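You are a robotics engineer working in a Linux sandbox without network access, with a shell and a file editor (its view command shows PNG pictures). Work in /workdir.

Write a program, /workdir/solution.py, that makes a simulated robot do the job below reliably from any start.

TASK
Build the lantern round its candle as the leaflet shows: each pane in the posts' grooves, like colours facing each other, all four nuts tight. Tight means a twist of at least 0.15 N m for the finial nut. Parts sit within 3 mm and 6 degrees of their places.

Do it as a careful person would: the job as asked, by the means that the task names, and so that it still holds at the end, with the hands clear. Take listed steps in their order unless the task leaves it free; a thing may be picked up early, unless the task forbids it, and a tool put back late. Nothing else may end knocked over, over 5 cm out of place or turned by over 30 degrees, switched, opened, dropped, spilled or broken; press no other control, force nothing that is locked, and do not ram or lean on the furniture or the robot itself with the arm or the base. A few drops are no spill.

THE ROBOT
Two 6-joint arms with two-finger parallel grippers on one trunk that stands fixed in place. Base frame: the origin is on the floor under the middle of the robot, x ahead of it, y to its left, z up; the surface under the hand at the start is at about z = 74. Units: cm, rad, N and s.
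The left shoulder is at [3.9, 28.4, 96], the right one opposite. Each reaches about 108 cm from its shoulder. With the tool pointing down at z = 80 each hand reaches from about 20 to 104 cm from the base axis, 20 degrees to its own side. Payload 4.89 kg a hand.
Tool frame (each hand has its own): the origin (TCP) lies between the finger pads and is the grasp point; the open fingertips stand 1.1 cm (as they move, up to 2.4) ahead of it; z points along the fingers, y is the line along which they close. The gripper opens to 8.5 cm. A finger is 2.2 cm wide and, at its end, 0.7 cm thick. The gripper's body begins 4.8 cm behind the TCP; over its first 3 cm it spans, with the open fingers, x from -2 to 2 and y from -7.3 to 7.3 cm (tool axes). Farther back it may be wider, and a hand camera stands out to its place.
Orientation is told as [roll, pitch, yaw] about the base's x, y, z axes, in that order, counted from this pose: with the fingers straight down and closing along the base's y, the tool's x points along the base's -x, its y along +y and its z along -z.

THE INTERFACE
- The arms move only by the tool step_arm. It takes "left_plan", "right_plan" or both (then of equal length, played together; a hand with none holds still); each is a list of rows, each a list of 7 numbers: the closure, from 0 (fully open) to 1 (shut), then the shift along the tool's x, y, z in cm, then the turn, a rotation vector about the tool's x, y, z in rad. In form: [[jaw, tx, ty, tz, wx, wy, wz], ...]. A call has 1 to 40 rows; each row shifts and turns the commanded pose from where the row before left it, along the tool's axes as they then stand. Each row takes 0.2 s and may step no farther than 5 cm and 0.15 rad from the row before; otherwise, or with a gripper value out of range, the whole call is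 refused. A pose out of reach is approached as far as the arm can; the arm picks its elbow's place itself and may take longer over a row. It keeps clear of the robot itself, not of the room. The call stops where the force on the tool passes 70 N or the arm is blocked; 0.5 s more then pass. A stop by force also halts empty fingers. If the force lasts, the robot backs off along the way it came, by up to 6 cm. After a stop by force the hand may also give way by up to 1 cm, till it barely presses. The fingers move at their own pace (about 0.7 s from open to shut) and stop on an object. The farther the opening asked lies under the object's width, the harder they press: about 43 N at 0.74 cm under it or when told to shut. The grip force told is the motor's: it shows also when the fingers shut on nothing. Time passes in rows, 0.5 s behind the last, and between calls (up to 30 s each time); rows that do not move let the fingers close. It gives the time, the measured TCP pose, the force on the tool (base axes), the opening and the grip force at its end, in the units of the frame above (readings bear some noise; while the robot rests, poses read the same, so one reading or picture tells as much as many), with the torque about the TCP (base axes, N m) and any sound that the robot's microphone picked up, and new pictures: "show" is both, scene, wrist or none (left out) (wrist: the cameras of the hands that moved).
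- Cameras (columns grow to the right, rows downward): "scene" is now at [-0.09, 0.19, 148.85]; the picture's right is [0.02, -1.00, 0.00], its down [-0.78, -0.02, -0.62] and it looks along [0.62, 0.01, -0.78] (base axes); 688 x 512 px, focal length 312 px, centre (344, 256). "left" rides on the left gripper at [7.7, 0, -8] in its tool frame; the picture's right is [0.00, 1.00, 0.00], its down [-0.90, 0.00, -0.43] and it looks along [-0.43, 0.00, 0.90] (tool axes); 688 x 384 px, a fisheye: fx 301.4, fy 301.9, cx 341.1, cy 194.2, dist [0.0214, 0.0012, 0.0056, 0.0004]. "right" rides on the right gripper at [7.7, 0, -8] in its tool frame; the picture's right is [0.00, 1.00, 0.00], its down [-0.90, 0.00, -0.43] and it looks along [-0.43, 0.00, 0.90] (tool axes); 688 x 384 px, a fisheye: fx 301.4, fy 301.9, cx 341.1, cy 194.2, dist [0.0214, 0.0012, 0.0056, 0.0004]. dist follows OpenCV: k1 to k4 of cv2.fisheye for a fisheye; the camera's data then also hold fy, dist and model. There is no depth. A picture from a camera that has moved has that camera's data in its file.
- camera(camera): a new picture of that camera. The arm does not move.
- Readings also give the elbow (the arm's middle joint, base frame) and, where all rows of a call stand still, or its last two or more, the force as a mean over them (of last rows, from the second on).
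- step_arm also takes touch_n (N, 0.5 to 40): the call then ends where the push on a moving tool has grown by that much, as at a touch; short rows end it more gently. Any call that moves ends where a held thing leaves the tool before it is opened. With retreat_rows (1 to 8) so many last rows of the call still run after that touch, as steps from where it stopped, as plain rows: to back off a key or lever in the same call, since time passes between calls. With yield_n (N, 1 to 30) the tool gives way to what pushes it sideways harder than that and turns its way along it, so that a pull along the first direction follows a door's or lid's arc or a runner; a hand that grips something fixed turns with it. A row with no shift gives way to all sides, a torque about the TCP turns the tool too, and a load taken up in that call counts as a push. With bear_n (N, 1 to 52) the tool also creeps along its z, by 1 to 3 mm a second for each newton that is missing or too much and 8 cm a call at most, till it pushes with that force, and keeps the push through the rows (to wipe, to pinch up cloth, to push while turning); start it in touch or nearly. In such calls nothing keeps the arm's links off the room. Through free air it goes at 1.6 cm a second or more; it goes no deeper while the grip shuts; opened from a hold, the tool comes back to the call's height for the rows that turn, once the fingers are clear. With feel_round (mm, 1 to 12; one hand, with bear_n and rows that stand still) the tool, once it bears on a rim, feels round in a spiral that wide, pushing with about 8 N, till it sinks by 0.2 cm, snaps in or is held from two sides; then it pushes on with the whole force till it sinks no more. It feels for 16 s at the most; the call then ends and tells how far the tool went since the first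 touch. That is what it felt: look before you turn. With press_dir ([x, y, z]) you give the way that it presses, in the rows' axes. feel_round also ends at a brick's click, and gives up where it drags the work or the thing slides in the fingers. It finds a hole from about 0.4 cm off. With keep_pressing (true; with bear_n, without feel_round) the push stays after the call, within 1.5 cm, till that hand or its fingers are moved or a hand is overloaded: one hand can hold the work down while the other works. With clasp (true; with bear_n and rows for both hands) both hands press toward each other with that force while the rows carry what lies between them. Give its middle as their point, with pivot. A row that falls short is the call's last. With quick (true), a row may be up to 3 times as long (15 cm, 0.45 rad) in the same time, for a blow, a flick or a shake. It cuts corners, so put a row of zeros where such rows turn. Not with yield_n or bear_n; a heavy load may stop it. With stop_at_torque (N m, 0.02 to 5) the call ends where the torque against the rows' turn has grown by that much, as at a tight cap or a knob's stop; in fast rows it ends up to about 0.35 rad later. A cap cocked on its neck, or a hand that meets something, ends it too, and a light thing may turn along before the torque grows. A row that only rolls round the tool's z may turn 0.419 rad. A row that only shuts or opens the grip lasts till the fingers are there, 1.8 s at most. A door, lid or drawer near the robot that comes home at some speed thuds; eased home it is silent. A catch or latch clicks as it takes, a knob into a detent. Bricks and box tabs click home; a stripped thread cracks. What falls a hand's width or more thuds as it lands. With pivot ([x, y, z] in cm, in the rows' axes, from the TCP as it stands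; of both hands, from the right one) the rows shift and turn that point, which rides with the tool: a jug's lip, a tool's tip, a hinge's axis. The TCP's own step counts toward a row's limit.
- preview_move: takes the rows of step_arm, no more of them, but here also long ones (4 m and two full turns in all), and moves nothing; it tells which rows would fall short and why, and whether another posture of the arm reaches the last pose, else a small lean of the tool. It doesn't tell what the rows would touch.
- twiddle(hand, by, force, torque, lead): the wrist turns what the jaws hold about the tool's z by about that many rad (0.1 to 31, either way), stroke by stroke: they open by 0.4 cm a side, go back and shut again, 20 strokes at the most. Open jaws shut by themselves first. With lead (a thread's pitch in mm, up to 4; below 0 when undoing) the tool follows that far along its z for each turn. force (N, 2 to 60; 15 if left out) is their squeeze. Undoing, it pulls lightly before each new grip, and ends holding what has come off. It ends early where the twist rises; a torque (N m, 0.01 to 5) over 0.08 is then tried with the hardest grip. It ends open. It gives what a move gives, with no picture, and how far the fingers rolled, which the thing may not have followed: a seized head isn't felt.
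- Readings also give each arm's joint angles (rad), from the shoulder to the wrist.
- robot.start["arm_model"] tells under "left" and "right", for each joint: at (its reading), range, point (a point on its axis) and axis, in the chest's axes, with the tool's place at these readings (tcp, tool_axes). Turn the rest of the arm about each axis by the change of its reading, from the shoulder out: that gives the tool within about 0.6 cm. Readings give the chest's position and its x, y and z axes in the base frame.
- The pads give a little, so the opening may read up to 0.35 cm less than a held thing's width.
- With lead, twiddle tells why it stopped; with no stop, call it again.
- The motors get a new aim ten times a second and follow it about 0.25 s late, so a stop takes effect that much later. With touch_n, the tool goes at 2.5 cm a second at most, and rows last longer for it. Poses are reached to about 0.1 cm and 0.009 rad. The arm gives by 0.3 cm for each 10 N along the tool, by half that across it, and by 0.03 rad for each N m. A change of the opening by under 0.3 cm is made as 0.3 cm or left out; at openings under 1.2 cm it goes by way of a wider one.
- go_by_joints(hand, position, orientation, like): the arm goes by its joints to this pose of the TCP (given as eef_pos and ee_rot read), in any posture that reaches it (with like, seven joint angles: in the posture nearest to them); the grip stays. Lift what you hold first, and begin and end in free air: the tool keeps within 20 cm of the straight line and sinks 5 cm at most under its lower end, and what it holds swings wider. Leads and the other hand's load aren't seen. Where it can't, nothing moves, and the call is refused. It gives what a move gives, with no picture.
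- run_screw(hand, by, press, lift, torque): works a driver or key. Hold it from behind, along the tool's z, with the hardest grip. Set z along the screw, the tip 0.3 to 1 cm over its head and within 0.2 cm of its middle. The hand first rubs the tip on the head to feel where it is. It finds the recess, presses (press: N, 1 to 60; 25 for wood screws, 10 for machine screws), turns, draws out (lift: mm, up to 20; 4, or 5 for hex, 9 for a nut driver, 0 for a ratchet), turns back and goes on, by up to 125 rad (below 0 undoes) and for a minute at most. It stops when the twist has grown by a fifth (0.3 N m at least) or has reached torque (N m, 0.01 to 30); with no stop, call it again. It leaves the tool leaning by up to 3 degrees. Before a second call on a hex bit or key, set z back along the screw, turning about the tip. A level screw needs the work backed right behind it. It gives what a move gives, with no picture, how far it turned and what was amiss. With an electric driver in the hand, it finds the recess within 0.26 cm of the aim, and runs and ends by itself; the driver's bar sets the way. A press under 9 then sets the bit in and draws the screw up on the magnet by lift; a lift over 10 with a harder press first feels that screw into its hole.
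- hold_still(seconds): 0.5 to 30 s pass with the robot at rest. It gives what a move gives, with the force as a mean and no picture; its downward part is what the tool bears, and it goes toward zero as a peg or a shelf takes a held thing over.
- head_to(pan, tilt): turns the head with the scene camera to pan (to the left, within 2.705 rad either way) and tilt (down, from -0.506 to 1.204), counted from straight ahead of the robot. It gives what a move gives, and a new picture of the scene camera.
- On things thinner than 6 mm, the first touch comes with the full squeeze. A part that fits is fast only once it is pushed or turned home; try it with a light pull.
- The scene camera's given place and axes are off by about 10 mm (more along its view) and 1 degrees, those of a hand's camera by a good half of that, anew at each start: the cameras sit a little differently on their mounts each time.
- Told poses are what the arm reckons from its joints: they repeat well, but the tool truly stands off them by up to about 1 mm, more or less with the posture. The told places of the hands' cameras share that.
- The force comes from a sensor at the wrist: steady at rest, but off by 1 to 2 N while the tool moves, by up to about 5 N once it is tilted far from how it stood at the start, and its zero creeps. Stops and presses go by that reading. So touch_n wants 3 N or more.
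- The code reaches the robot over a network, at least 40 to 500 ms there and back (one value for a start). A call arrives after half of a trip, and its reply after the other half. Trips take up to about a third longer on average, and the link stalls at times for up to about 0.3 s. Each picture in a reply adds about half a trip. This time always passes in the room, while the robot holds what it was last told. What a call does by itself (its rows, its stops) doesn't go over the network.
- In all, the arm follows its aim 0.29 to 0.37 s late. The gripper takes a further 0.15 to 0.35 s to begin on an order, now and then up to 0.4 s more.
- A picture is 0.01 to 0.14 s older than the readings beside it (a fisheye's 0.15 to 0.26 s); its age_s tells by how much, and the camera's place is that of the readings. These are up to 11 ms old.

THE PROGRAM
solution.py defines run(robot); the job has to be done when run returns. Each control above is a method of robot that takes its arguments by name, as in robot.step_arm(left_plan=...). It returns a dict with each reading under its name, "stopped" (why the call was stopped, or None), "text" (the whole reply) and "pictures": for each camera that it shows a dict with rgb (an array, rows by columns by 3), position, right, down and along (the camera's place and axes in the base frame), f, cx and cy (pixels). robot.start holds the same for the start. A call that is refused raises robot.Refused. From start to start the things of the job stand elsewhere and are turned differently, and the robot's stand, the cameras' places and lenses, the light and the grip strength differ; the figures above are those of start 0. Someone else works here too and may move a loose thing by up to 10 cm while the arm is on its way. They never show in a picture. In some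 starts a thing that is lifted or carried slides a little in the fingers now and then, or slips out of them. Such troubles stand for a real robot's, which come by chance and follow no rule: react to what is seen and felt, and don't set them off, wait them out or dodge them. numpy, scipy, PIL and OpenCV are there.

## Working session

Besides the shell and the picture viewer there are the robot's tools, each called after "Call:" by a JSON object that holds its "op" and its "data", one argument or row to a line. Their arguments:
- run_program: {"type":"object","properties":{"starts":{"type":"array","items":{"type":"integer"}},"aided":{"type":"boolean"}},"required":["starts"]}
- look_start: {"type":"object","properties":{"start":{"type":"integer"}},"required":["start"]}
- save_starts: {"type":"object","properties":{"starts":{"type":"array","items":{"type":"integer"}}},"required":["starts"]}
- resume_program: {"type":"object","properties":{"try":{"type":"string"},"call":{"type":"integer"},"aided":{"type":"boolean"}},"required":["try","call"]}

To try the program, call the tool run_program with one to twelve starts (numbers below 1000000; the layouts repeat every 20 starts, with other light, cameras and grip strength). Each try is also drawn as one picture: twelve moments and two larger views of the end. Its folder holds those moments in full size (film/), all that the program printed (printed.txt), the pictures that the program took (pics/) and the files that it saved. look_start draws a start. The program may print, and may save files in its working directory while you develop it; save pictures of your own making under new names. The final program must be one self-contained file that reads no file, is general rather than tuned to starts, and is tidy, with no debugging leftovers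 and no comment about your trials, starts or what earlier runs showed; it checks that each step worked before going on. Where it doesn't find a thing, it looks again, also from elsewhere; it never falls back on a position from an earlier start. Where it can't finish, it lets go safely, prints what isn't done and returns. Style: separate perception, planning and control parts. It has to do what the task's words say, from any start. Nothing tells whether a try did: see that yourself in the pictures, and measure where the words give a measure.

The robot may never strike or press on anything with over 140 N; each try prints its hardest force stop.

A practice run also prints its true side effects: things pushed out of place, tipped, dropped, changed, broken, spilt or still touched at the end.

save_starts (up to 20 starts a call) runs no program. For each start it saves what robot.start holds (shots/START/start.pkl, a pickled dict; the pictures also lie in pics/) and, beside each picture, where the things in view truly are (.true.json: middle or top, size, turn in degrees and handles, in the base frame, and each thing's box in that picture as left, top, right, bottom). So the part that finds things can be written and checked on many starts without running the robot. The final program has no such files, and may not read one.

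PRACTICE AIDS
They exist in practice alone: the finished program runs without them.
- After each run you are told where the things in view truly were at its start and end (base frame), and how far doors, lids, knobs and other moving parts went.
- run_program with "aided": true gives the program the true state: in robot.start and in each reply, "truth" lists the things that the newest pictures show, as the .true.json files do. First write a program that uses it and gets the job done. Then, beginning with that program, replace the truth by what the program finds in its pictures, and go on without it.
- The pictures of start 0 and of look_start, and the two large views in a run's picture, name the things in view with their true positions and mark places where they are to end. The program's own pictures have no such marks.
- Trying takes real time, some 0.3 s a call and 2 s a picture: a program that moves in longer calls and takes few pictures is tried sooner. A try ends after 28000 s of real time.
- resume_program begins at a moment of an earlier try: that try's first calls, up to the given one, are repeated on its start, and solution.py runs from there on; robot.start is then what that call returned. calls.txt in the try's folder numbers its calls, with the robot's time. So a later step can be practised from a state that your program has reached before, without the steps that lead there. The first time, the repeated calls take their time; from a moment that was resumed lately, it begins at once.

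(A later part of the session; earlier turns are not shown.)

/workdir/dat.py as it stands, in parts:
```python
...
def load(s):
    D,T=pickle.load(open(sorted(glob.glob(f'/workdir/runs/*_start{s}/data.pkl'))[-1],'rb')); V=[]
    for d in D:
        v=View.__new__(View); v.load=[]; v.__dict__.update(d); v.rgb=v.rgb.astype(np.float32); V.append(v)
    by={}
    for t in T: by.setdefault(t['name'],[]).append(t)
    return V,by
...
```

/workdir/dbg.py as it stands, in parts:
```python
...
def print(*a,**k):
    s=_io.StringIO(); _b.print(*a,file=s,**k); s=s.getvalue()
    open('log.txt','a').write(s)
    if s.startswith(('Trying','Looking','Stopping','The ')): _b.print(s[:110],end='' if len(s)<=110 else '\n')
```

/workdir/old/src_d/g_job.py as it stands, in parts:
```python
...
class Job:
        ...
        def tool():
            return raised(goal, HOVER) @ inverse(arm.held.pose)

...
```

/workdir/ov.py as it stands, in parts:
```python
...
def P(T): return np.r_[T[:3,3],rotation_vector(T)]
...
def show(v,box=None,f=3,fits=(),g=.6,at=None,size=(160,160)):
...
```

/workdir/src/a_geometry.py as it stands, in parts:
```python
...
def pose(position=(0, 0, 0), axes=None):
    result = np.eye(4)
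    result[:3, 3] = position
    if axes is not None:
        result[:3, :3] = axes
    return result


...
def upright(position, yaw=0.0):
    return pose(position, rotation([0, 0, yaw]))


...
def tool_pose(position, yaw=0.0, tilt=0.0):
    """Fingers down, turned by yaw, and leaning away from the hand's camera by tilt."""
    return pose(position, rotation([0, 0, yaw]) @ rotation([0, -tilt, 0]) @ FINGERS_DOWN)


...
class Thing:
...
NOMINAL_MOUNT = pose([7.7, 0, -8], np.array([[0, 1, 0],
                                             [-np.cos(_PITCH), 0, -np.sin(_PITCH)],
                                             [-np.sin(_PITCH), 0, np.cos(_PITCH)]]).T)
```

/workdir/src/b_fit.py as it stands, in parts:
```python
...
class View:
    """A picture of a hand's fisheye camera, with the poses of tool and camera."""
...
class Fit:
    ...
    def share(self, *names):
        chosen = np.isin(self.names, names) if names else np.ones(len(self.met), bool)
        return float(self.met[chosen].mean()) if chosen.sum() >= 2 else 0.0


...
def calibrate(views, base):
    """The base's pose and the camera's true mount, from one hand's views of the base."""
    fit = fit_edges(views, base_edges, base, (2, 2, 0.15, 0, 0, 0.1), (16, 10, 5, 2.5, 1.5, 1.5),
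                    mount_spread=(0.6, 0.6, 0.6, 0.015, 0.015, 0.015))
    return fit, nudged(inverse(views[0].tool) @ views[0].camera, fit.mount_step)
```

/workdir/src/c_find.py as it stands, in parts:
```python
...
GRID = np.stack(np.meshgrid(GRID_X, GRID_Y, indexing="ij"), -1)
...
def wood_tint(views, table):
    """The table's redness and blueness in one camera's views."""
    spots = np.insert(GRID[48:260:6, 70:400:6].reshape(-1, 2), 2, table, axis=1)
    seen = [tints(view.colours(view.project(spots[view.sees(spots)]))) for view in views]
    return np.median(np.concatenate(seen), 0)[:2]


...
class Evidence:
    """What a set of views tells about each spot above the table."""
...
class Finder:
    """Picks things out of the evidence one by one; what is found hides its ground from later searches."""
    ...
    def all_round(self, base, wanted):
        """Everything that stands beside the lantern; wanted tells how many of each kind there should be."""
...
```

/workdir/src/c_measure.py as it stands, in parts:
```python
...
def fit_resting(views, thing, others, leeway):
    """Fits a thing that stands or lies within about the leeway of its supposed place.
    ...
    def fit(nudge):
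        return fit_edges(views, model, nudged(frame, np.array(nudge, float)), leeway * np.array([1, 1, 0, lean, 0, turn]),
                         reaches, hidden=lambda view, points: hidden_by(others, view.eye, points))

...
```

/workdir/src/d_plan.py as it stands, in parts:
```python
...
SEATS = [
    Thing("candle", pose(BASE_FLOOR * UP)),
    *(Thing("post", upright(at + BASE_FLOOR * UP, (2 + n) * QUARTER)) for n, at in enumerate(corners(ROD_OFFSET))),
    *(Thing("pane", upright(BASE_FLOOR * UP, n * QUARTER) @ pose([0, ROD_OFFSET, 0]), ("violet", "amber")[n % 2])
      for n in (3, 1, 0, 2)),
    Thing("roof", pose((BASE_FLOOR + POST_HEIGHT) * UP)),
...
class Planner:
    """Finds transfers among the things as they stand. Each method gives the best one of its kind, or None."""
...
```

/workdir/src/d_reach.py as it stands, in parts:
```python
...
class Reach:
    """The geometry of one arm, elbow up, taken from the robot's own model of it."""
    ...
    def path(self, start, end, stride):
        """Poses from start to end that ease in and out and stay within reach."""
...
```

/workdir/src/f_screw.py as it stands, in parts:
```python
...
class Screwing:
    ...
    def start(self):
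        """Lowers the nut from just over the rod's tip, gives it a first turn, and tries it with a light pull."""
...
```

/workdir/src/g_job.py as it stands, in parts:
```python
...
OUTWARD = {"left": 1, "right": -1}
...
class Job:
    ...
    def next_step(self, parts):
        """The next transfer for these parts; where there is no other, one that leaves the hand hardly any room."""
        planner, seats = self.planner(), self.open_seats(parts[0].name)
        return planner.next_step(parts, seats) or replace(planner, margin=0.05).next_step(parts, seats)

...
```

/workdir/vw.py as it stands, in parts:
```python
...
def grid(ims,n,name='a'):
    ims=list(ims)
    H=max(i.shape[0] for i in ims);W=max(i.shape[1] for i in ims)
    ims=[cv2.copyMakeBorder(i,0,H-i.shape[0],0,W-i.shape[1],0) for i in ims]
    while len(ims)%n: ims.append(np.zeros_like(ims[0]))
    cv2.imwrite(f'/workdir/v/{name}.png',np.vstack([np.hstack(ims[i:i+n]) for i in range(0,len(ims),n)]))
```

Call:
{"op": "run_program", "data": {
  "starts": [73,74,75,76,77,78,79,80]
}}

```text
start 73: the program ran to its end; ended at 1401 s after 729 calls; force stops 0; side effects: none; picture: runs/036_start73/film.png
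truly, at the start (base frame, cm): lantern candle middle [93.0, -30.5, 76.9], turned -36.0 degrees; grooved post middle [84.4, 19.1, 80.9], turned -93.0 degrees; grooved post middle [84.0, 12.5, 80.9], turned -93.0 degrees; grooved post middle [91.0, 18.8, 80.9], turned -93.0 degrees; grooved post middle [90.6, 12.2, 80.9], turned -93.0 degrees; amber pane middle [80.9, -24.0, 80.2], turned -26.0 degrees; violet pane middle [75.6, -34.7, 80.2], turned -26.0 degrees; amber pane middle [79.1, -27.6, 80.2], turned -26.0 degrees; violet pane middle [77.4, -31.2, 80.2], turned -26.0 degrees; lantern roof middle [63.4, 18.4, 76.1], turned -70.0 degrees; finial nut middle [66.5, -2.5, 75.1], turned -25.0 degrees; finial nut middle [101.5, -41.0, 75.1], turned -133.0 degrees; finial nut middle [61.2, -23.1, 75.1], turned 98.0 degrees; finial nut middle [93.0, -13.8, 75.1], turned -3.0 degrees; pane rack middle [78.2, -29.4, 75.7], turned -116.0 degrees
truly, at the end (base frame, cm): grooved post middle [75.7, -12.6, 80.7], turned 0.0 degrees; grooved post middle [75.7, -2.2, 80.7], turned -90.0 degrees; grooved post middle [86.3, -2.2, 80.7], turned -180.0 degrees; violet pane middle [81.0, -12.7, 80.6], turned 0.0 degrees; amber pane middle [75.8, -7.5, 80.6], turned -90.0 degrees; violet pane middle [81.0, -2.3, 80.6], turned 0.0 degrees; lantern roof middle [81.0, -7.4, 88.3], turned -90.0 degrees; finial nut middle [66.5, -2.5, 75.1], turned -25.0 degrees; finial nut middle [101.5, -41.0, 75.1], turned -133.0 degrees; finial nut middle [61.2, -23.1, 75.1], turned 98.0 degrees
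Looking again: the roof isn't where it was seen.
Looking again: the roof isn't where it was seen.
Looking again: the roof isn't where it was seen.
Looking again: no hand can get at the nut.
Looking again: no hand can get at the nut.
Looking again: no hand can get at the nut.
Looking again: no hand can get at the nut.
Looking again: no hand can get at the nut.
Looking again: no hand can get at the nut.
Looking again: no hand can get at the nut.
Stopping: no hand can get at the nut. Not done: nut, nut, nut, nut.

start 74: the program ran to its end; ended at 1389 s after 613 calls; force stops 0; side effects: none; picture: runs/036_start74/film.png
truly, at the start (base frame, cm): lantern candle middle [47.6, -39.6, 76.9], turned 84.0 degrees; grooved post middle [73.2, 20.3, 80.9], turned -118.0 degrees; grooved post middle [70.1, 14.5, 80.9], turned -118.0 degrees; grooved post middle [79.0, 17.2, 80.9], turned -118.0 degrees; grooved post middle [75.9, 11.4, 80.9], turned -118.0 degrees; amber pane middle [67.6, -24.1, 80.2], turned -15.0 degrees; violet pane middle [64.5, -35.6, 80.2], turned -15.0 degrees; amber pane middle [66.6, -27.9, 80.2], turned -15.0 degrees; violet pane middle [65.5, -31.8, 80.2], turned -15.0 degrees; lantern roof middle [53.2, 23.4, 76.1], turned -157.0 degrees; finial nut middle [52.0, -12.6, 75.1], turned -14.0 degrees; finial nut middle [72.4, -13.7, 75.1], turned -118.0 degrees; finial nut middle [60.4, 10.8, 75.1], turned -155.0 degrees; finial nut middle [47.8, -5.3, 75.1], turned 57.0 degrees; pane rack middle [66.1, -29.8, 75.7], turned -105.0 degrees; peg board middle [74.5, 15.8, 75.5], turned -118.0 degrees
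truly, at the end (base frame, cm): grooved post middle [60.8, -7.9, 80.7], turned -1.0 degrees; grooved post middle [71.2, -7.9, 80.7], turned 90.0 degrees; grooved post middle [71.2, 2.5, 80.7], turned 180.0 degrees; grooved post middle [60.7, 2.5, 80.7], turned -90.0 degrees; amber pane middle [71.2, -2.7, 80.6], turned -90.0 degrees; violet pane middle [66.0, -7.9, 80.6], turned 0.0 degrees; amber pane middle [60.8, -2.7, 80.6], turned -90.0 degrees; lantern roof middle [66.0, -2.7, 88.3], turned -180.0 degrees; finial nut middle [60.8, 2.6, 87.6], turned 53.0 degrees; finial nut middle [60.8, -7.8, 87.6], turned -1.0 degrees; finial nut middle [71.2, 2.6, 87.6], turned -17.0 degrees; finial nut middle [71.2, -7.8, 87.6], turned 75.0 degrees; pane rack middle [66.0, -30.0, 75.7], turned -105.0 degrees
The lantern is built, and its four nuts are tight.

start 75: the program ran to its end; ended at 1391 s after 591 calls; force stops 0; side effects: none; picture: runs/036_start75/film.png
truly, at the start (base frame, cm): lantern candle middle [83.8, 5.2, 76.9], turned 24.0 degrees; grooved post middle [77.1, 31.3, 80.9], turned -99.0 degrees; grooved post middle [76.1, 24.7, 80.9], turned -99.0 degrees; grooved post middle [83.6, 30.2, 80.9], turned -99.0 degrees; grooved post middle [82.6, 23.7, 80.9], turned -99.0 degrees; amber pane middle [66.4, -9.7, 80.2], turned 2.0 degrees; violet pane middle [66.9, -21.7, 80.2], turned 2.0 degrees; amber pane middle [66.6, -13.7, 80.2], turned 2.0 degrees; violet pane middle [66.7, -17.7, 80.2], turned 2.0 degrees; lantern roof middle [57.2, 28.8, 76.1], turned 109.0 degrees; finial nut middle [95.4, -22.8, 75.1], turned -3.0 degrees; finial nut middle [43.7, -6.6, 75.1], turned 121.0 degrees; finial nut middle [78.9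, -26.0, 75.1], turned 42.0 degrees; finial nut middle [85.0, -4.7, 75.1], turned -6.0 degrees; pane rack middle [66.7, -15.7, 75.7], turned -88.0 degrees; peg board middle [79.8, 27.5, 75.5], turned -99.0 degrees
truly, at the end (base frame, cm): grooved post middle [65.9, 2.2, 80.7], turned 0.0 degrees; grooved post middle [76.2, 2.3, 80.7], turned 91.0 degrees; grooved post middle [65.8, 12.6, 80.7], turned -90.0 degrees; amber pane middle [65.8, 7.4, 80.6], turned 90.0 degrees; violet pane middle [71.0, 2.2, 80.6], turned 1.0 degrees; lantern roof middle [71.0, 7.5, 88.3], turned 90.0 degrees; finial nut middle [76.2, 12.7, 87.6], turned 92.0 degrees; finial nut middle [76.2, 2.3, 87.6], turned 164.0 degrees; finial nut middle [65.8, 12.6, 87.6], turned 54.0 degrees; finial nut middle [65.8, 2.2, 87.6], turned 138.0 degrees
The lantern is built, and its four nuts are tight.

start 76: the program ran to its end; ended at 1828 s after 818 calls; force stops 0; side effects: none; picture: runs/036_start76/film.png
truly, at the start (base frame, cm): lantern candle middle [48.4, 7.3, 76.9], turned -147.0 degrees; grooved post middle [75.0, 24.6, 80.9], turned -56.0 degrees; grooved post middle [78.7, 19.1, 80.9], turned -56.0 degrees; grooved post middle [80.5, 28.2, 80.9], turned -56.0 degrees; grooved post middle [84.1, 22.7, 80.9], turned -56.0 degrees; amber pane middle [63.8, -11.8, 80.2], turned 36.0 degrees; violet pane middle [70.9, -21.5, 80.2], turned 36.0 degrees; amber pane middle [66.2, -15.0, 80.2], turned 36.0 degrees; violet pane middle [68.6, -18.3, 80.2], turned 36.0 degrees; lantern roof middle [57.6, 22.4, 76.1], turned -154.0 degrees; finial nut middle [56.3, 9.5, 75.1], turned -129.0 degrees; finial nut middle [59.3, -1.8, 75.1], turned 10.0 degrees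; finial nut middle [53.4, -24.6, 75.1], turned -131.0 degrees; finial nut middle [54.5, -2.2, 75.1], turned 116.0 degrees; pane rack middle [67.4, -16.7, 75.7], turned -54.0 degrees; lantern base middle [71.0, 2.5, 80.7], turned -90.0 degrees
truly, at the end (base frame, cm): grooved post middle [76.2, -2.7, 80.7], turned 90.0 degrees; grooved post middle [65.8, -2.7, 80.7], turned 0.0 degrees; grooved post middle [65.8, 7.7, 80.7], turned -90.0 degrees; grooved post middle [76.2, 7.6, 80.7], turned -180.0 degrees; amber pane middle [65.8, 2.5, 80.6], turned 91.0 degrees; amber pane middle [76.2, 2.5, 80.6], turned 90.0 degrees; violet pane middle [71.0, -2.8, 80.6], turned -1.0 degrees; lantern roof middle [71.0, 2.5, 88.3], turned 180.0 degrees; finial nut middle [76.2, 7.7, 87.6], turned 19.0 degrees; finial nut middle [76.2, -2.7, 87.6], turned 163.0 degrees; finial nut middle [65.8, 7.7, 87.6], turned -95.0 degrees; finial nut middle [65.8, -2.7, 87.6], turned -103.0 degrees
Looking again: the violet pane left the right hand.
Looking again: the nut left the left hand.
The lantern is built, and its four nuts are tight.

start 77: the program ran to its end; ended at 1416 s after 646 calls; force stops 0; side effects: none; picture: runs/036_start77/film.png
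truly, at the start (base frame, cm): lantern candle middle [70.7, -10.7, 76.9], turned 5.0 degrees; grooved post middle [72.0, 30.9, 80.9], turned -58.0 degrees; grooved post middle [75.5, 25.3, 80.9], turned -58.0 degrees; grooved post middle [77.7, 34.3, 80.9], turned -58.0 degrees; grooved post middle [81.1, 28.7, 80.9], turned -58.0 degrees; amber pane middle [82.9, -4.1, 80.2], turned -8.0 degrees; violet pane middle [81.2, -16.0, 80.2], turned -8.0 degrees; amber pane middle [82.4, -8.1, 80.2], turned -8.0 degrees; violet pane middle [81.8, -12.0, 80.2], turned -8.0 degrees; lantern roof middle [48.9, 17.3, 76.1], turned -110.0 degrees; finial nut middle [85.4, 10.5, 75.1], turned 73.0 degrees; finial nut middle [44.1, -20.7, 75.1], turned -52.0 degrees; finial nut middle [50.7, -16.7, 75.1], turned -117.0 degrees; finial nut middle [60.0, -11.5, 75.1], turned -44.0 degrees; peg board middle [76.6, 29.8, 75.5], turned -58.0 degrees; lantern base middle [71.0, 7.5, 80.7], turned -90.0 degrees
truly, at the end (base frame, cm): grooved post middle [76.2, 2.4, 80.7], turned 90.0 degrees; grooved post middle [65.8, 2.3, 80.7], turned 0.0 degrees; grooved post middle [65.8, 12.8, 80.7], turned -90.0 degrees; grooved post middle [76.2, 12.8, 80.7], turned -180.0 degrees; amber pane middle [76.2, 7.7, 80.6], turned -90.0 degrees; violet pane middle [71.0, 2.3, 80.6], turned 0.0 degrees; amber pane middle [65.8, 7.6, 80.6], turned -90.0 degrees; lantern roof middle [70.9, 7.6, 88.3], turned -90.0 degrees; finial nut middle [76.2, 12.7, 87.6], turned 28.0 degrees; finial nut middle [76.2, 2.3, 87.6], turned 161.0 degrees; finial nut middle [65.8, 12.7, 87.6], turned -45.0 degrees; finial nut middle [65.8, 2.3, 87.6], turned 96.0 degrees
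The lantern is built, and its four nuts are tight.

start 78: the program ran to its end; ended at 1460 s after 636 calls; force stops 0; side effects: none; picture: runs/036_start78/film.png
truly, at the start (base frame, cm): lantern candle middle [88.3, 10.9, 76.9], turned 93.0 degrees; grooved post middle [75.4, 26.7, 80.9], turned -94.0 degrees; grooved post middle [74.9, 20.1, 80.9], turned -94.0 degrees; grooved post middle [82.0, 26.2, 80.9], turned -94.0 degrees; grooved post middle [81.5, 19.6, 80.9], turned -94.0 degrees; amber pane middle [77.3, -3.6, 80.2], turned -2.0 degrees; violet pane middle [77.0, -15.6, 80.2], turned -2.0 degrees; amber pane middle [77.2, -7.6, 80.2], turned -2.0 degrees; violet pane middle [77.1, -11.6, 80.2], turned -2.0 degrees; lantern roof middle [62.5, 34.8, 76.1], turned -100.0 degrees; finial nut middle [57.5, 3.3, 75.1], turned -155.0 degrees; finial nut middle [63.9, -3.0, 75.1], turned 166.0 degrees; finial nut middle [73.5, -29.5, 75.1], turned -99.0 degrees; finial nut middle [56.7, -20.2, 75.1], turned 78.0 degrees; peg board middle [78.5, 23.1, 75.5], turned -94.0 degrees; lantern base middle [76.0, 7.5, 80.7], turned -90.0 degrees
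truly, at the end (base frame, cm): grooved post middle [70.8, 2.2, 80.7], turned 0.0 degrees; grooved post middle [81.2, 2.2, 80.7], turned 90.0 degrees; grooved post middle [70.8, 12.7, 80.7], turned -90.0 degrees; amber pane middle [70.8, 7.4, 80.6], turned -90.0 degrees; violet pane middle [76.1, 2.2, 80.6], turned 0.0 degrees; lantern roof middle [76.0, 7.5, 88.3], turned -90.0 degrees; finial nut middle [70.8, 12.7, 87.6], turned -131.0 degrees; finial nut middle [81.2, 12.7, 87.6], turned -171.0 degrees; finial nut middle [70.8, 2.3, 87.6], turned 39.0 degrees; finial nut middle [81.2, 2.3, 87.6], turned -146.0 degrees
The lantern is built, and its four nuts are tight.

start 79: the program ran to its end; ended at 1542 s after 745 calls; force stops 0; side effects: none; picture: runs/036_start79/film.png
truly, at the start (base frame, cm): lantern candle middle [85.2, -5.7, 76.9], turned 114.0 degrees; grooved post middle [79.0, 27.3, 80.9], turned -89.0 degrees; grooved post middle [79.1, 20.7, 80.9], turned -89.0 degrees; grooved post middle [85.6, 27.4, 80.9], turned -89.0 degrees; grooved post middle [85.7, 20.8, 80.9], turned -89.0 degrees; amber pane middle [74.0, -5.7, 80.2], turned 0.0 degrees; violet pane middle [74.1, -17.7, 80.2], turned 0.0 degrees; amber pane middle [74.0, -9.7, 80.2], turned 0.0 degrees; violet pane middle [74.1, -13.7, 80.2], turned 0.0 degrees; lantern roof middle [59.4, 34.8, 76.1], turned 80.0 degrees; finial nut middle [56.9, -17.6, 75.1], turned 170.0 degrees; finial nut middle [58.3, 17.5, 75.1], turned 6.0 degrees; finial nut middle [49.8, 0.8, 75.1], turned -2.0 degrees; finial nut middle [58.2, 11.9, 75.1], turned 24.0 degrees; pane rack middle [74.0, -11.7, 75.7], turned -90.0 degrees; lantern base middle [71.0, 7.5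, 80.7], turned -90.0 degrees
truly, at the end (base frame, cm): grooved post middle [65.8, 2.2, 80.7], turned 1.0 degrees; grooved post middle [76.3, 2.2, 80.7], turned 90.0 degrees; grooved post middle [76.2, 12.7, 80.7], turned -180.0 degrees; grooved post middle [65.8, 12.6, 80.7], turned -90.0 degrees; amber pane middle [65.7, 7.5, 80.6], turned -90.0 degrees; amber pane middle [76.3, 7.4, 80.6], turned -90.0 degrees; violet pane middle [71.0, 2.2, 80.6], turned 0.0 degrees; lantern roof middle [71.1, 7.5, 88.3], turned 90.0 degrees; finial nut middle [65.7, 12.6, 87.6], turned -47.0 degrees; finial nut middle [76.1, 12.7, 87.6], turned -178.0 degrees; finial nut middle [76.2, 2.3, 87.6], turned 43.0 degrees; finial nut middle [65.8, 2.2, 87.6], turned 161.0 degrees
Looking again: the violet pane doesn't go all the way down.
Looking again: the nut left the left hand.
The lantern is built, and its four nuts are tight.

start 80: the program ran to its end; ended at 1349 s after 648 calls; force stops 0; side effects: none; picture: runs/036_start80/film.png
truly, at the start (base frame, cm): lantern candle middle [44.0, -25.2, 76.9], turned -9.0 degrees; grooved post middle [67.8, 24.4, 80.9], turned -53.0 degrees; grooved post middle [71.7, 19.1, 80.9], turned -53.0 degrees; grooved post middle [73.0, 28.4, 80.9], turned -53.0 degrees; grooved post middle [77.0, 23.1, 80.9], turned -53.0 degrees; amber pane middle [63.6, -19.3, 80.2], turned -1.0 degrees; violet pane middle [63.3, -31.3, 80.2], turned -1.0 degrees; amber pane middle [63.5, -23.3, 80.2], turned -1.0 degrees; violet pane middle [63.4, -27.3, 80.2], turned -1.0 degrees; lantern roof middle [46.1, 6.1, 76.1], turned 128.0 degrees; finial nut middle [65.9, 10.6, 75.1], turned 155.0 degrees; finial nut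 middle [72.5, -18.4, 75.1], turned -103.0 degrees; finial nut middle [53.9, -14.7, 75.1], turned -51.0 degrees; finial nut middle [44.5, -11.0, 75.1], turned -150.0 degrees; pane rack middle [63.5, -25.3, 75.7], turned -91.0 degrees; lantern base middle [66.0, -2.5, 80.7], turned -90.0 degrees
truly, at the end (base frame, cm): grooved post middle [71.2, -7.6, 80.7], turned 91.0 degrees; grooved post middle [60.8, -7.8, 80.7], turned 1.0 degrees; grooved post middle [60.7, 2.7, 80.7], turned -90.0 degrees; amber pane middle [60.8, -2.6, 80.6], turned -89.0 degrees; violet pane middle [66.1, -7.7, 80.6], turned 0.0 degrees; lantern roof middle [66.0, -2.4, 88.3], turned 90.0 degrees; finial nut middle [60.8, -7.7, 87.6], turned -30.0 degrees; finial nut middle [71.2, 2.7, 87.6], turned -15.0 degrees; finial nut middle [60.8, 2.7, 87.6], turned 85.0 degrees; finial nut middle [71.2, -7.7, 87.6], turned -108.0 degrees; pane rack middle [63.5, -25.3, 75.7], turned -91.0 degrees
The lantern is built, and its four nuts are tight.
```

View /workdir/runs/036_start73/film.png

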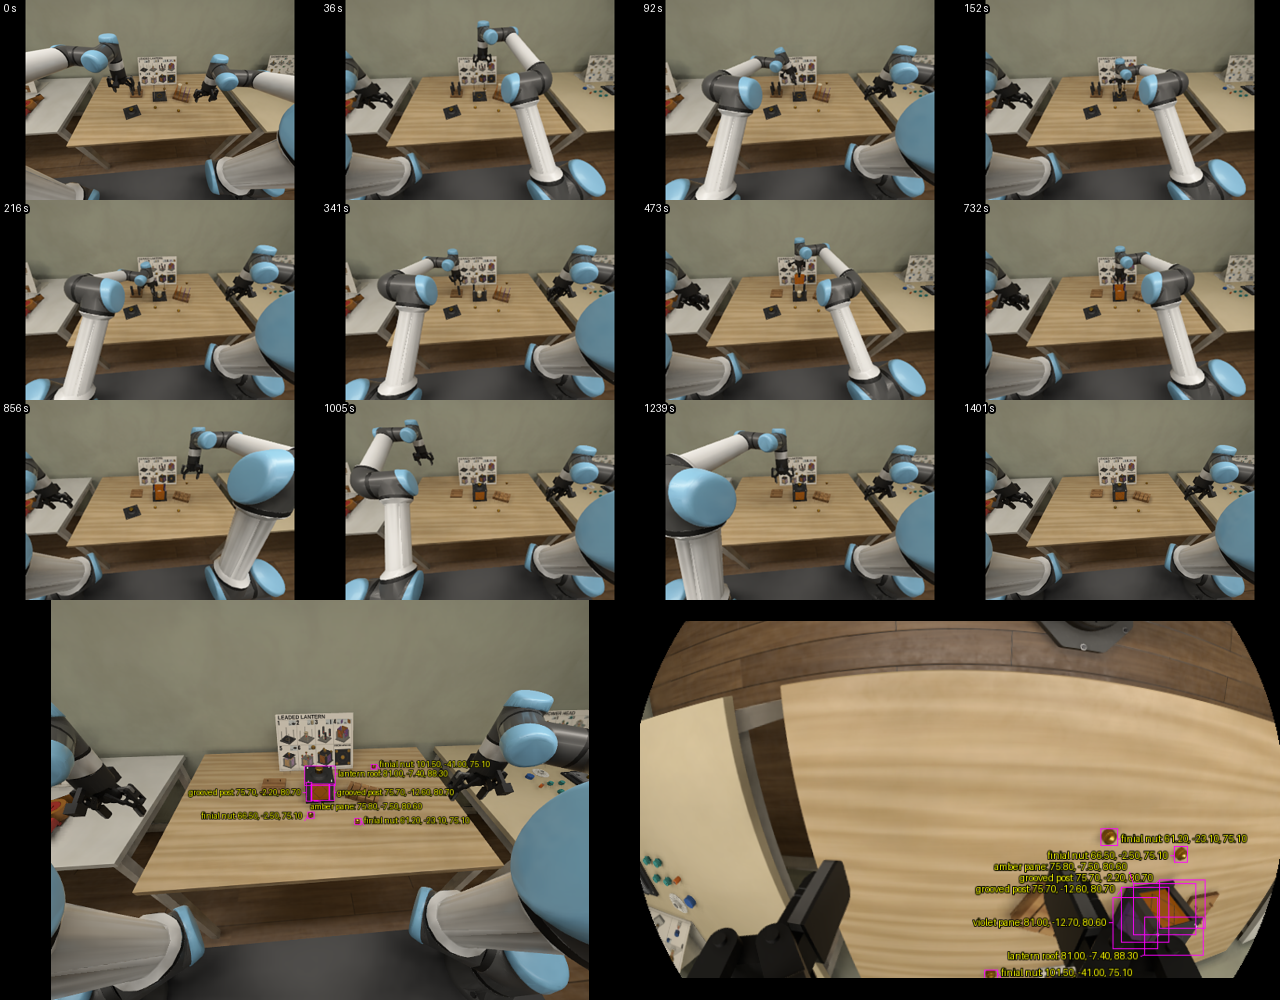

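```bash
cd /workdir && ls runs/036_start73/pics | grep png | tr '\n' ' ' | sed 's/.png//g; s/_left/L/g; s/_right/R/g'; echo; cat runs/036_start73/pics/005_left.json; grep -E "stock| from \[" runs/032_start53/log.txt | cut -c1-420
```

```text
000L 000R 000_scene 005L 007L 010L 012L 015L 017L 023R 026R 028R 031R 033R 036R 039R 041R 045R 048R 050R 053R 059L 063L 065L 068L 070L 073L 081R 084R 093R 106R 113L 117L 124L 134L 137L 142L 150L 164L 168L 171L 178L 187L 194R 199L 207L 213L 219R 222R 229R 243R 246R 250R 252R 254R 257R 264R 291R 294R 296R 299R 302R 304R 306R 309R 312R 318R 335R 337R 340R 342R 345R 347R 351R 353R 358R 366R 376R 379R 381R 383R 385R 388R 397R 405R 407R 410R 412R 416R 419R 426L 429L 431L 434L 436L 438L 442R 444R 446R 448R 450R 452R 456R 459R 467L 469L 471L 473L 475L 477L 481R 485R 487R 489R 491R 493R 496R 499R 506L 508L 510L 513L 515L 518L 523R 525R 527R 529R 531R 534R 538R 541R 547R 555R 561L 564L 567L 569L 571L 573L 577R 580R 582R 584R 586R 588R 594L 597L 599L 602L 604L 606L 610R 612R 614R 616R 618R 620R 626L 629L 631L 633L 635L 637L 642R 644R 646R 648R 651R 653R 660L 663L 665L 667L 669L 671L 675R 677R 679R 681R 683R 685R 691L 693L 695L 698L 701L 704L 708R 710R 712R 715R 717R 719R 725L 728L 730L 732L 734L 736L 741R 743R 746R 748R 750R 753R 759L 761L 763L 765L 767L 769L 775R 777R 779R 782R 784R 786R 
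{"position": [41.96, 32.0, 116.33], "right": [-0.0011, 1.0, 0.0022], "down": [0.9699, 0.0006, 0.2436], "along": [0.2436, 0.0024, -0.9699], "f": 301.4, "cx": 341.1, "cy": 194.2, "fy": 301.9, "dist": [0.0214, 0.0012, 0.0056, 0.0004], "model": "fisheye", "age_s": 0.153}      stock [('leaflet', 101.0, -7.8), ('board', 87.2, 15.8), ('roof', 63.2, 18.2), ('rack', 78.2, -29.0), ('post', 90.7, 18.9), ('post', 84.1, 19.2), ('post', 83.8, 12.6), ('post', 90.4, 12.3), ('violet pane', 75.7, -34.7), ('violet pane', 77.5, -31.2), ('amber pane', 79.2, -27.9), ('amber pane', 81.0, -23.9), ('candle', 93.0, -30.5), ('nut', 66.5, -2.5), ('nut', 93.0, -13.8), ('nut', 61.0, -23.0), ('nut', 101.5, -4
   t=143.8 right candle from [ 93.098 -30.638] yaw -1.05 tilt 0.0 to [0.  0.  1.2]
   t=215.8 left post from [90.99  18.865] yaw -1.63 tilt 0.2 to [-5.2  5.2  1.2]
   t=262.5 left post from [90.671 12.281] yaw -0.05 tilt 0.35 to [5.2 5.2 1.2]
   t=305.2 left post from [84.403 19.192] yaw -1.63 tilt 0.2 to [-5.2 -5.2  1.2]
   t=357.9 left post from [84.089 12.52 ] yaw -0.04 tilt 0.0 to [-24.833   7.711   0.   ]
   t=420.2 right post from [56.237  0.177] yaw -1.57 tilt 0.0 to [ 5.2 -5.2  1.2]
   t=460.1 right amber pane from [ 80.908 -24.042] yaw -0.45 tilt 0.0 to [-5.2  0.   1.2]
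   t=545.1 right amber pane from [ 79.093 -27.54 ] yaw 2.7 tilt 0.2 to [ 5.2 -0.   1.2]
   t=603.9 right violet pane from [ 77.415 -31.115] yaw 2.69 tilt 0.0 to [0.  5.2 1.2]
   t=669.0 right violet pane from [ 75.648 -34.661] yaw 2.68 tilt 0.0 to [-0.  -5.2  1.2]
   t=755.9 right roof from [63.451 18.377] yaw 2.71 tilt 0.0 to [ 0.   0.  12.2]
   t=788.0 right nut from [ 93.112 -13.851] yaw 2.09 tilt 0.0 to [ 5.2  5.2 12.5]
   t=930.1 right nut from [66.626 -2.434] yaw -0.79 tilt 0.0 to [-5.2 -5.2 12.5]
   t=1090.0 right nut from [ 61.244 -23.139] yaw 1.57 tilt 0.0 to [-5.2  5.2 12.5]
   t=1234.6 right nut from [101.585 -41.043] yaw -0.0 tilt 0.2 to [-19.613 -14.081   0.   ]
   t=1273.3 right nut from [ 61.609 -21.528] yaw -2.36 tilt 0.0 to [ 5.2 -5.2 12.5]
```

```bash
cd /workdir && sed -n '/^class View/,/^    def sees/p' src/b_fit.py; sed -n '/^@dataclass/,$p' src/a_geometry.py | sed -n '/class Thing/,$p'; grep -n "def gap" -A4 src/a_geometry.py
```

```text
class View:
    """A picture of a hand's fisheye camera, with the poses of tool and camera."""

    def __init__(self, picture, tcp, mount, opening):
        self.rgb = picture["rgb"].astype(np.float32)
        self.focal = np.array([picture["f"], picture["fy"]])
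        self.centre = np.array([picture["cx"], picture["cy"]])
        self.dist = picture["dist"]
        left, _, right = np.linalg.svd(np.column_stack([picture[k] for k in ("right", "down", "along")]))
        self.tool = pose(tcp, left @ right @ NOMINAL_MOUNT[:3, :3].T)
        self.camera = self.tool @ mount
        self.opening = opening
        self.load = []              # solids in the hand that block the view
        self.wood = None            # the table's tint in this camera

    @property
    def eye(self):
        return self.camera[:3, 3]

    def _bend(self, angle):
        return 1 + sum(k * angle ** (2 * n + 2) for n, k in enumerate(self.dist))

    def pixels(self, local):
        """Where points, given in the camera's frame, show in the picture."""
        radius = np.maximum(np.hypot(local[..., 0], local[..., 1]), 1e-9)
        angle = np.minimum(np.arctan2(radius, local[..., 2]), 1.6)
        return local[..., :2] * (angle * self._bend(angle) / radius)[..., None] * self.focal + self.centre

    def project(self, points):
        return self.pixels(carry_points(inverse(self.camera), points))

    def rays(self, pixels):
        flat = (np.asarray(pixels, float) - self.centre) / self.focal
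        bent = angle = np.maximum(np.linalg.norm(flat, axis=-1), 1e-9)
        for _ in range(6):
            angle = bent / self._bend(np.minimum(angle, 1.4))
        local = np.concatenate([flat * (np.sin(angle) / bent)[..., None], np.cos(angle)[..., None]], -1)
        return local @ self.camera[:3, :3].T

    def sees(self, points):
class Thing:
    kind: str
    pose: np.ndarray
    colour: str = ""

    @property
    def name(self):
        return f"{self.colour} {self.kind}".strip()

    @property
    def solids(self):
        return [solid.moved(self.pose) for solid in SHAPES[self.kind]]

    @property
    def top(self):
        return max(solid.top for solid in self.solids)

    @property
    def toppled(self):
        return self.pose[2, 2] < np.cos(0.15)

    def end_for_end(self):
        return Thing(self.kind, self.pose @ pose(SHAPES[self.kind][0].height * UP, rotation([np.pi, 0, 0])))


def table_under(things):
    return next(thing.pose[2, 3] for thing in things if thing.kind == "base")


def ground_under(things, point):
    """The height of the table, or of the plate that lies on it or over it at this point."""
    plates = [thing.solids[0] for thing in things if thing.kind in PLATES]
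    return max([table_under(things)] + [plate.top for plate in plates
                                        if plate.distance([*point[:2], plate.top - 0.1]) < 0])


def fingertip(opening):
    """How far the fingertips stand ahead of the TCP."""
    return 1.1 + 5.4 * (np.sqrt(1 - ((opening / 2 - 0.5) / 5.715) ** 2) - 0.755)


def hand_boxes(opening):
    """The gripper as (middle, half sizes) boxes in the tool frame."""
    tip, half = fingertip(opening), opening / 2
    boxes = [((0, 0, -6.3), (2.0, 7.3 - 0.15 * (FULL_OPENING - opening), 1.5))]
    for side in (-1, 1):
        boxes.append(((0, side * (half + 0.4), tip - 1.0), (1.1, 0.4, 1.0)))
        boxes.append(((0, side * (half + 0.7), tip - 3.0), (1.15, 0.7, 1.0)))
        boxes.append(((0, side * (half + 1.9), (tip - 8.6) / 2), (1.9, 1.6, (tip + 1.0) / 2)))
    return [(np.array(middle, float), np.array(size)) for middle, size in boxes]


_PITCH = np.radians(25.5)
NOMINAL_MOUNT = pose([7.7, 0, -8], np.array([[0, 1, 0],
                                             [-np.cos(_PITCH), 0, -np.sin(_PITCH)],
                                             [-np.sin(_PITCH), 0, np.cos(_PITCH)]]).T)
112:def gap(first, second):
113-    """The distance between two frames, seen from above."""
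114-    return float(np.hypot(*(first[:2, 3] - second[:2, 3])))
115-
116-
```

```bash
cd /workdir && cat > rp.py <<'E'
# views from the pictures of a final-build run
import sys,glob,json,pickle
sys.path.insert(0,'/workdir/src')
from ov import *
from g_job import *
def pics(d): return sorted(f[:-4] for f in glob.glob(f'runs/{d}/pics/*.png') if '/000_' not in f)
def pv(f,mount=NOMINAL_MOUNT,opening=8.5,wood=None):
    j=json.load(open(f+'.json')); j['rgb']=cv2.imread(f+'.png')[...,::-1].copy()
    v=View(j,np.zeros(3),NOMINAL_MOUNT,opening)
    v.tool[:3,3]=np.array(j['position'])-v.tool[:3,:3]@NOMINAL_MOUNT[:3,3]; v.camera=v.tool@mount; v.wood=wood
    v.side=f.split('_')[-1]; v.n=int(f.split('/')[-1][:3]); return v
def bearings(d,table=74.):
    F=pics(d); V=[pv(f) for f in F[:24]]; sv={'left':V[:6],'right':V[6:12]}; wood={}
    for s in sv:
        wood[s]=wood_tint(sv[s],table)
        for v in sv[s]: v.wood=wood[s]
    base=Finder(Evidence(V[:12],table)).base(); mounts={}; bases={}
    for s,c in (('right',V[12:18]),('left',V[18:24])):
        fit,mounts[s]=calibrate(c+sv[s],base); bases[s]=fit.pose; print(s,fit.share(),P(fit.pose),fit.mount_step)
    return F,mounts,wood,bases
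E
cat > m93.py <<'E'
from rp import *
F,mounts,wood,bases=bearings('036_start73')
pickle.dump((F,mounts,wood,bases),open('tmp.pkl','wb'))
byn={int(f.split('/')[-1][:3]):f for f in F}
def V(n,opening=8.5):
    s=byn[n].split('_')[-1]; return pv(byn[n],mounts[s],opening,wood[s])
ns=sorted(byn); table=np.mean([b[2,3] for b in bases.values()])
i=ns.index(561); vs=[V(n) for n in ns[i:i+12]]
f=Finder(Evidence(vs,table)); loose=f.all_round(bases['left'],Counter(nut=4))
print([(t.name,P(t.pose)[[0,1,5]]) for t in loose])
roof=Thing('roof',upright([63.4,18.4,table],np.radians(-70)))
ims=[]
for n in (416,419,459,499,541,555):
    v=V(n,5.5); 
    if n<550: m,p=fit_resting([v],roof,[],.5); print(n,m,P(p),P(v.tool))
    else: p=bases['right']@pose([0,0,12.2])
    ims.append(show(v,f=1,fits=[(roof_edges,p)]))
grid(ims,2)
E
python3 m93.py
```

```text
base 0.66
roof 0.64
right 0.97 [81.042 -7.371 73.928  0.     0.     0.002] [ 0.54  -0.078  0.386  0.004  0.002 -0.003]
left 0.9692058346839546 [80.98  -7.468 74.098  0.     0.    -0.   ] [-0.312  0.608  0.156 -0.001 -0.012 -0.009]
board 0.84
rack 0.7
posts [0.0, 0.0, 0.0, 0.0]
pane amber 0.01 0.5; pane amber 0.03 -0.2; pane amber 0.05 0.7; pane amber 0.02 0.4; nut 0.8; nut 0.79; nut 0.78; nut 0.77; [('leaflet', array([101.  ,  -7.75,   0.  ])), ('board', array([87.25 , 15.75 , -0.052])), ('rack', array([ 78.25 , -29.5  ,  -0.471])), ('nut', array([66.5, -2.5,  0. ])), ('nut', array([ 93.  , -13.75,   0.  ])), ('nut', array([ 61.25, -23.  ,   0.  ])), ('nut', array([101.25, -40.75,   0.  ]))]
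416 0.9271523178807947 [63.41  18.511 74.013  0.     0.    -1.214] [63.159 18.264 92.475 -3.072  0.658  0.009]
419 0.7342657342657343 [63.291 18.488 74.013  0.     0.    -1.214] [63.351 18.507 83.222 -3.069  0.671  0.009]
459 0.8106060606060606 [63.364 18.534 74.013  0.     0.    -1.214] [63.373 18.542 83.319  0.552 -3.091  0.001]
499 0.6212121212121212 [63.372 18.524 74.013  0.     0.    -1.214] [63.333 18.541 83.167  0.554 -3.09   0.005]
541 0.8636363636363636 [63.35  18.543 74.013  0.     0.    -1.214] [63.265 18.494 83.21   0.56  -3.09  -0.003]
```

View /workdir/v/a.png

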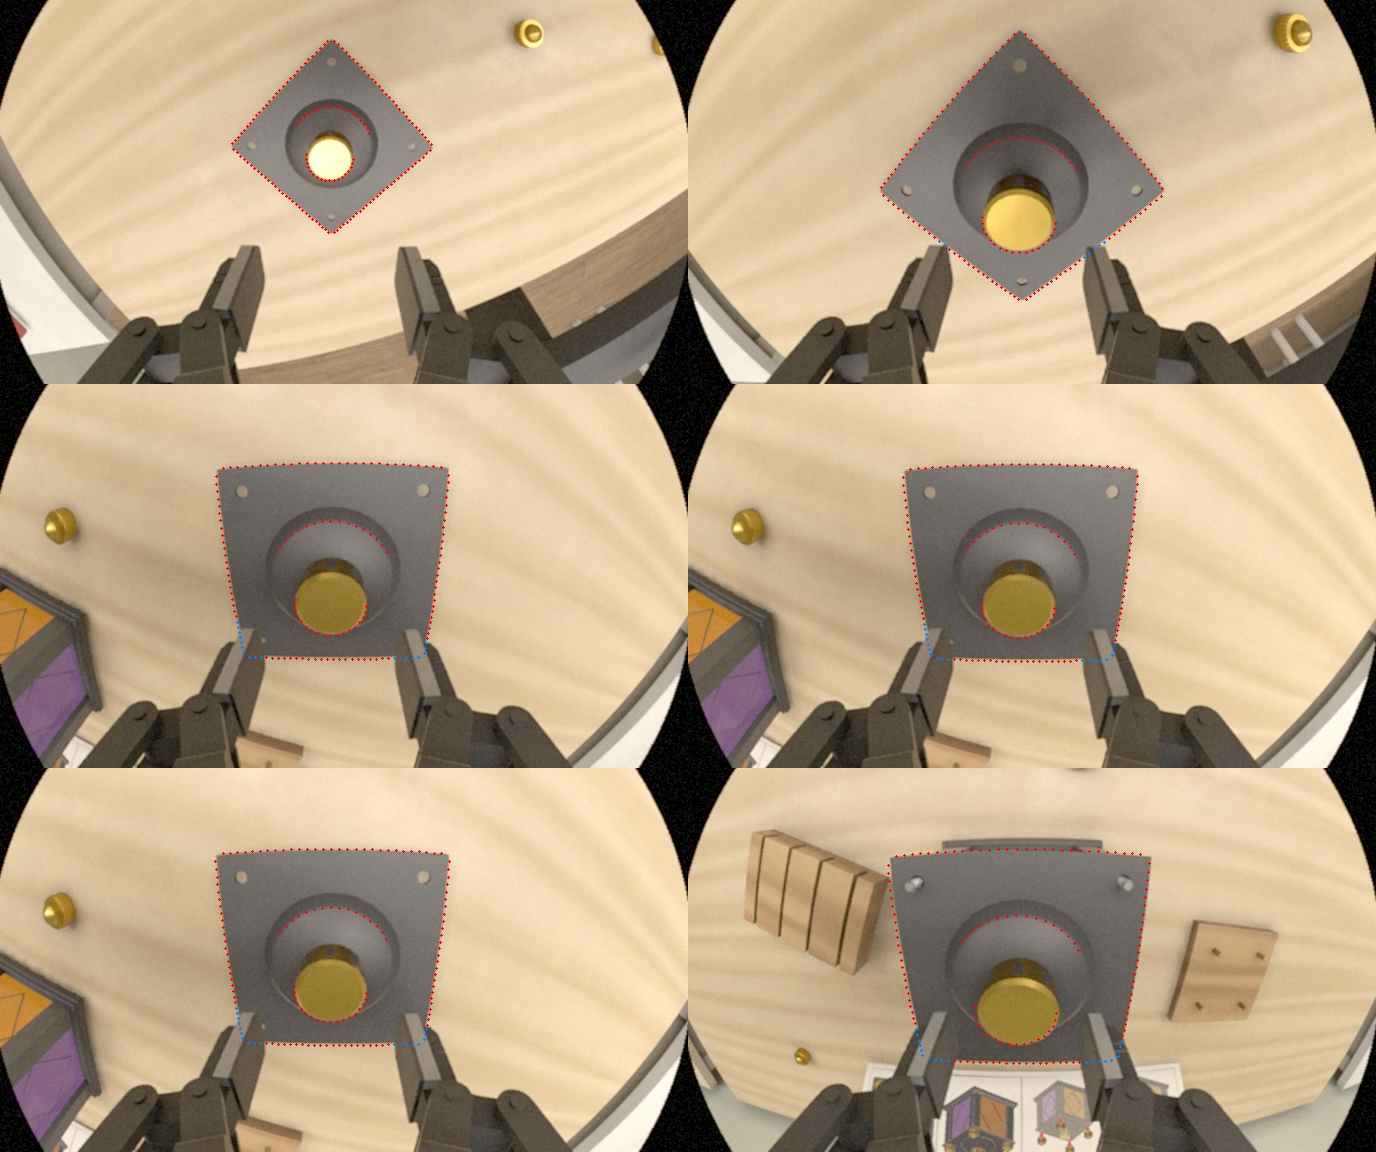

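```bash
cd /workdir && cat > m94.py <<'E'
from rp import *
import re
F,mounts,wood,bases=pickle.load(open('tmp.pkl','rb'))
st=pickle.load(open('shots/13/start.pkl','rb'))
hands={s:(Reach(st,s),tool_pose([45,50*OUTWARD[s],104])) for s in OUTWARD}
top=GRID[(GRID[...,0]>44)&(GRID[...,0]<100)&(abs(GRID[...,1])<45)]
for diff in (0,0.1,0.17,0.2,0.22,0.25):
    base=upright([81,-7.5,74+diff/2]); L=[Thing('base',base)]+[Thing(s.kind,base@s.pose,s.colour) for s in SEATS[:10]]
    out=[]
    for z in (74,74-diff/2):
        nuts=[Thing('nut',upright([x,y,z])) for x,y in ((66.5,-2.5),(61.2,-23))]
        out.append(Planner(hands,base,L+nuts,top,0.05).next_step(nuts,SEATS[10:]) is not None)
    print('left-right',diff,'plan from survey / after a look by the right hand:',out)
D=[]
for f in sorted(glob.glob('runs/0[23]*/log.txt')):
    z=re.findall(r'calibration (\w+) \S+ \[\s*\S+\s+\S+\s+(\S+)',open(f).read())
    if len(z)==2: z=dict(z); D.append((float(z['left'])-74,float(z['right'])-74))
D=np.array(D); print(len(D),D.mean(0),D.std(0),np.sort(D[:,0]-D[:,1]).round(2))
E
python3 m94.py
```

```text
left-right 0 plan from survey / after a look by the right hand: [True, True]
left-right 0.1 plan from survey / after a look by the right hand: [True, True]
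left-right 0.17 plan from survey / after a look by the right hand: [True, False]
left-right 0.2 plan from survey / after a look by the right hand: [True, False]
left-right 0.22 plan from survey / after a look by the right hand: [False, False]
left-right 0.25 plan from survey / after a look by the right hand: [False, False]
74 [0.032 0.059] [0.04  0.043] [-0.13 -0.13 -0.13 -0.13 -0.12 -0.12 -0.12 -0.1  -0.1  -0.09 -0.09 -0.09 -0.09 -0.09 -0.08 -0.08 -0.07 -0.07 -0.06 -0.06 -0.06 -0.06 -0.06 -0.06 -0.06 -0.05 -0.05 -0.05
 -0.05 -0.05 -0.04 -0.04 -0.03 -0.03 -0.03 -0.03 -0.02 -0.02 -0.02 -0.02 -0.02 -0.02 -0.02 -0.02 -0.01 -0.01 -0.01 -0.   -0.   -0.    0.    0.    0.    0.01  0.01  0.01
  0.02  0.02  0.02  0.02  0.03  0.03  0.03  0.03  0.03  0.04  0.04  0.04  0.05  0.05  0.07  0.08  0.12  0.14]
```

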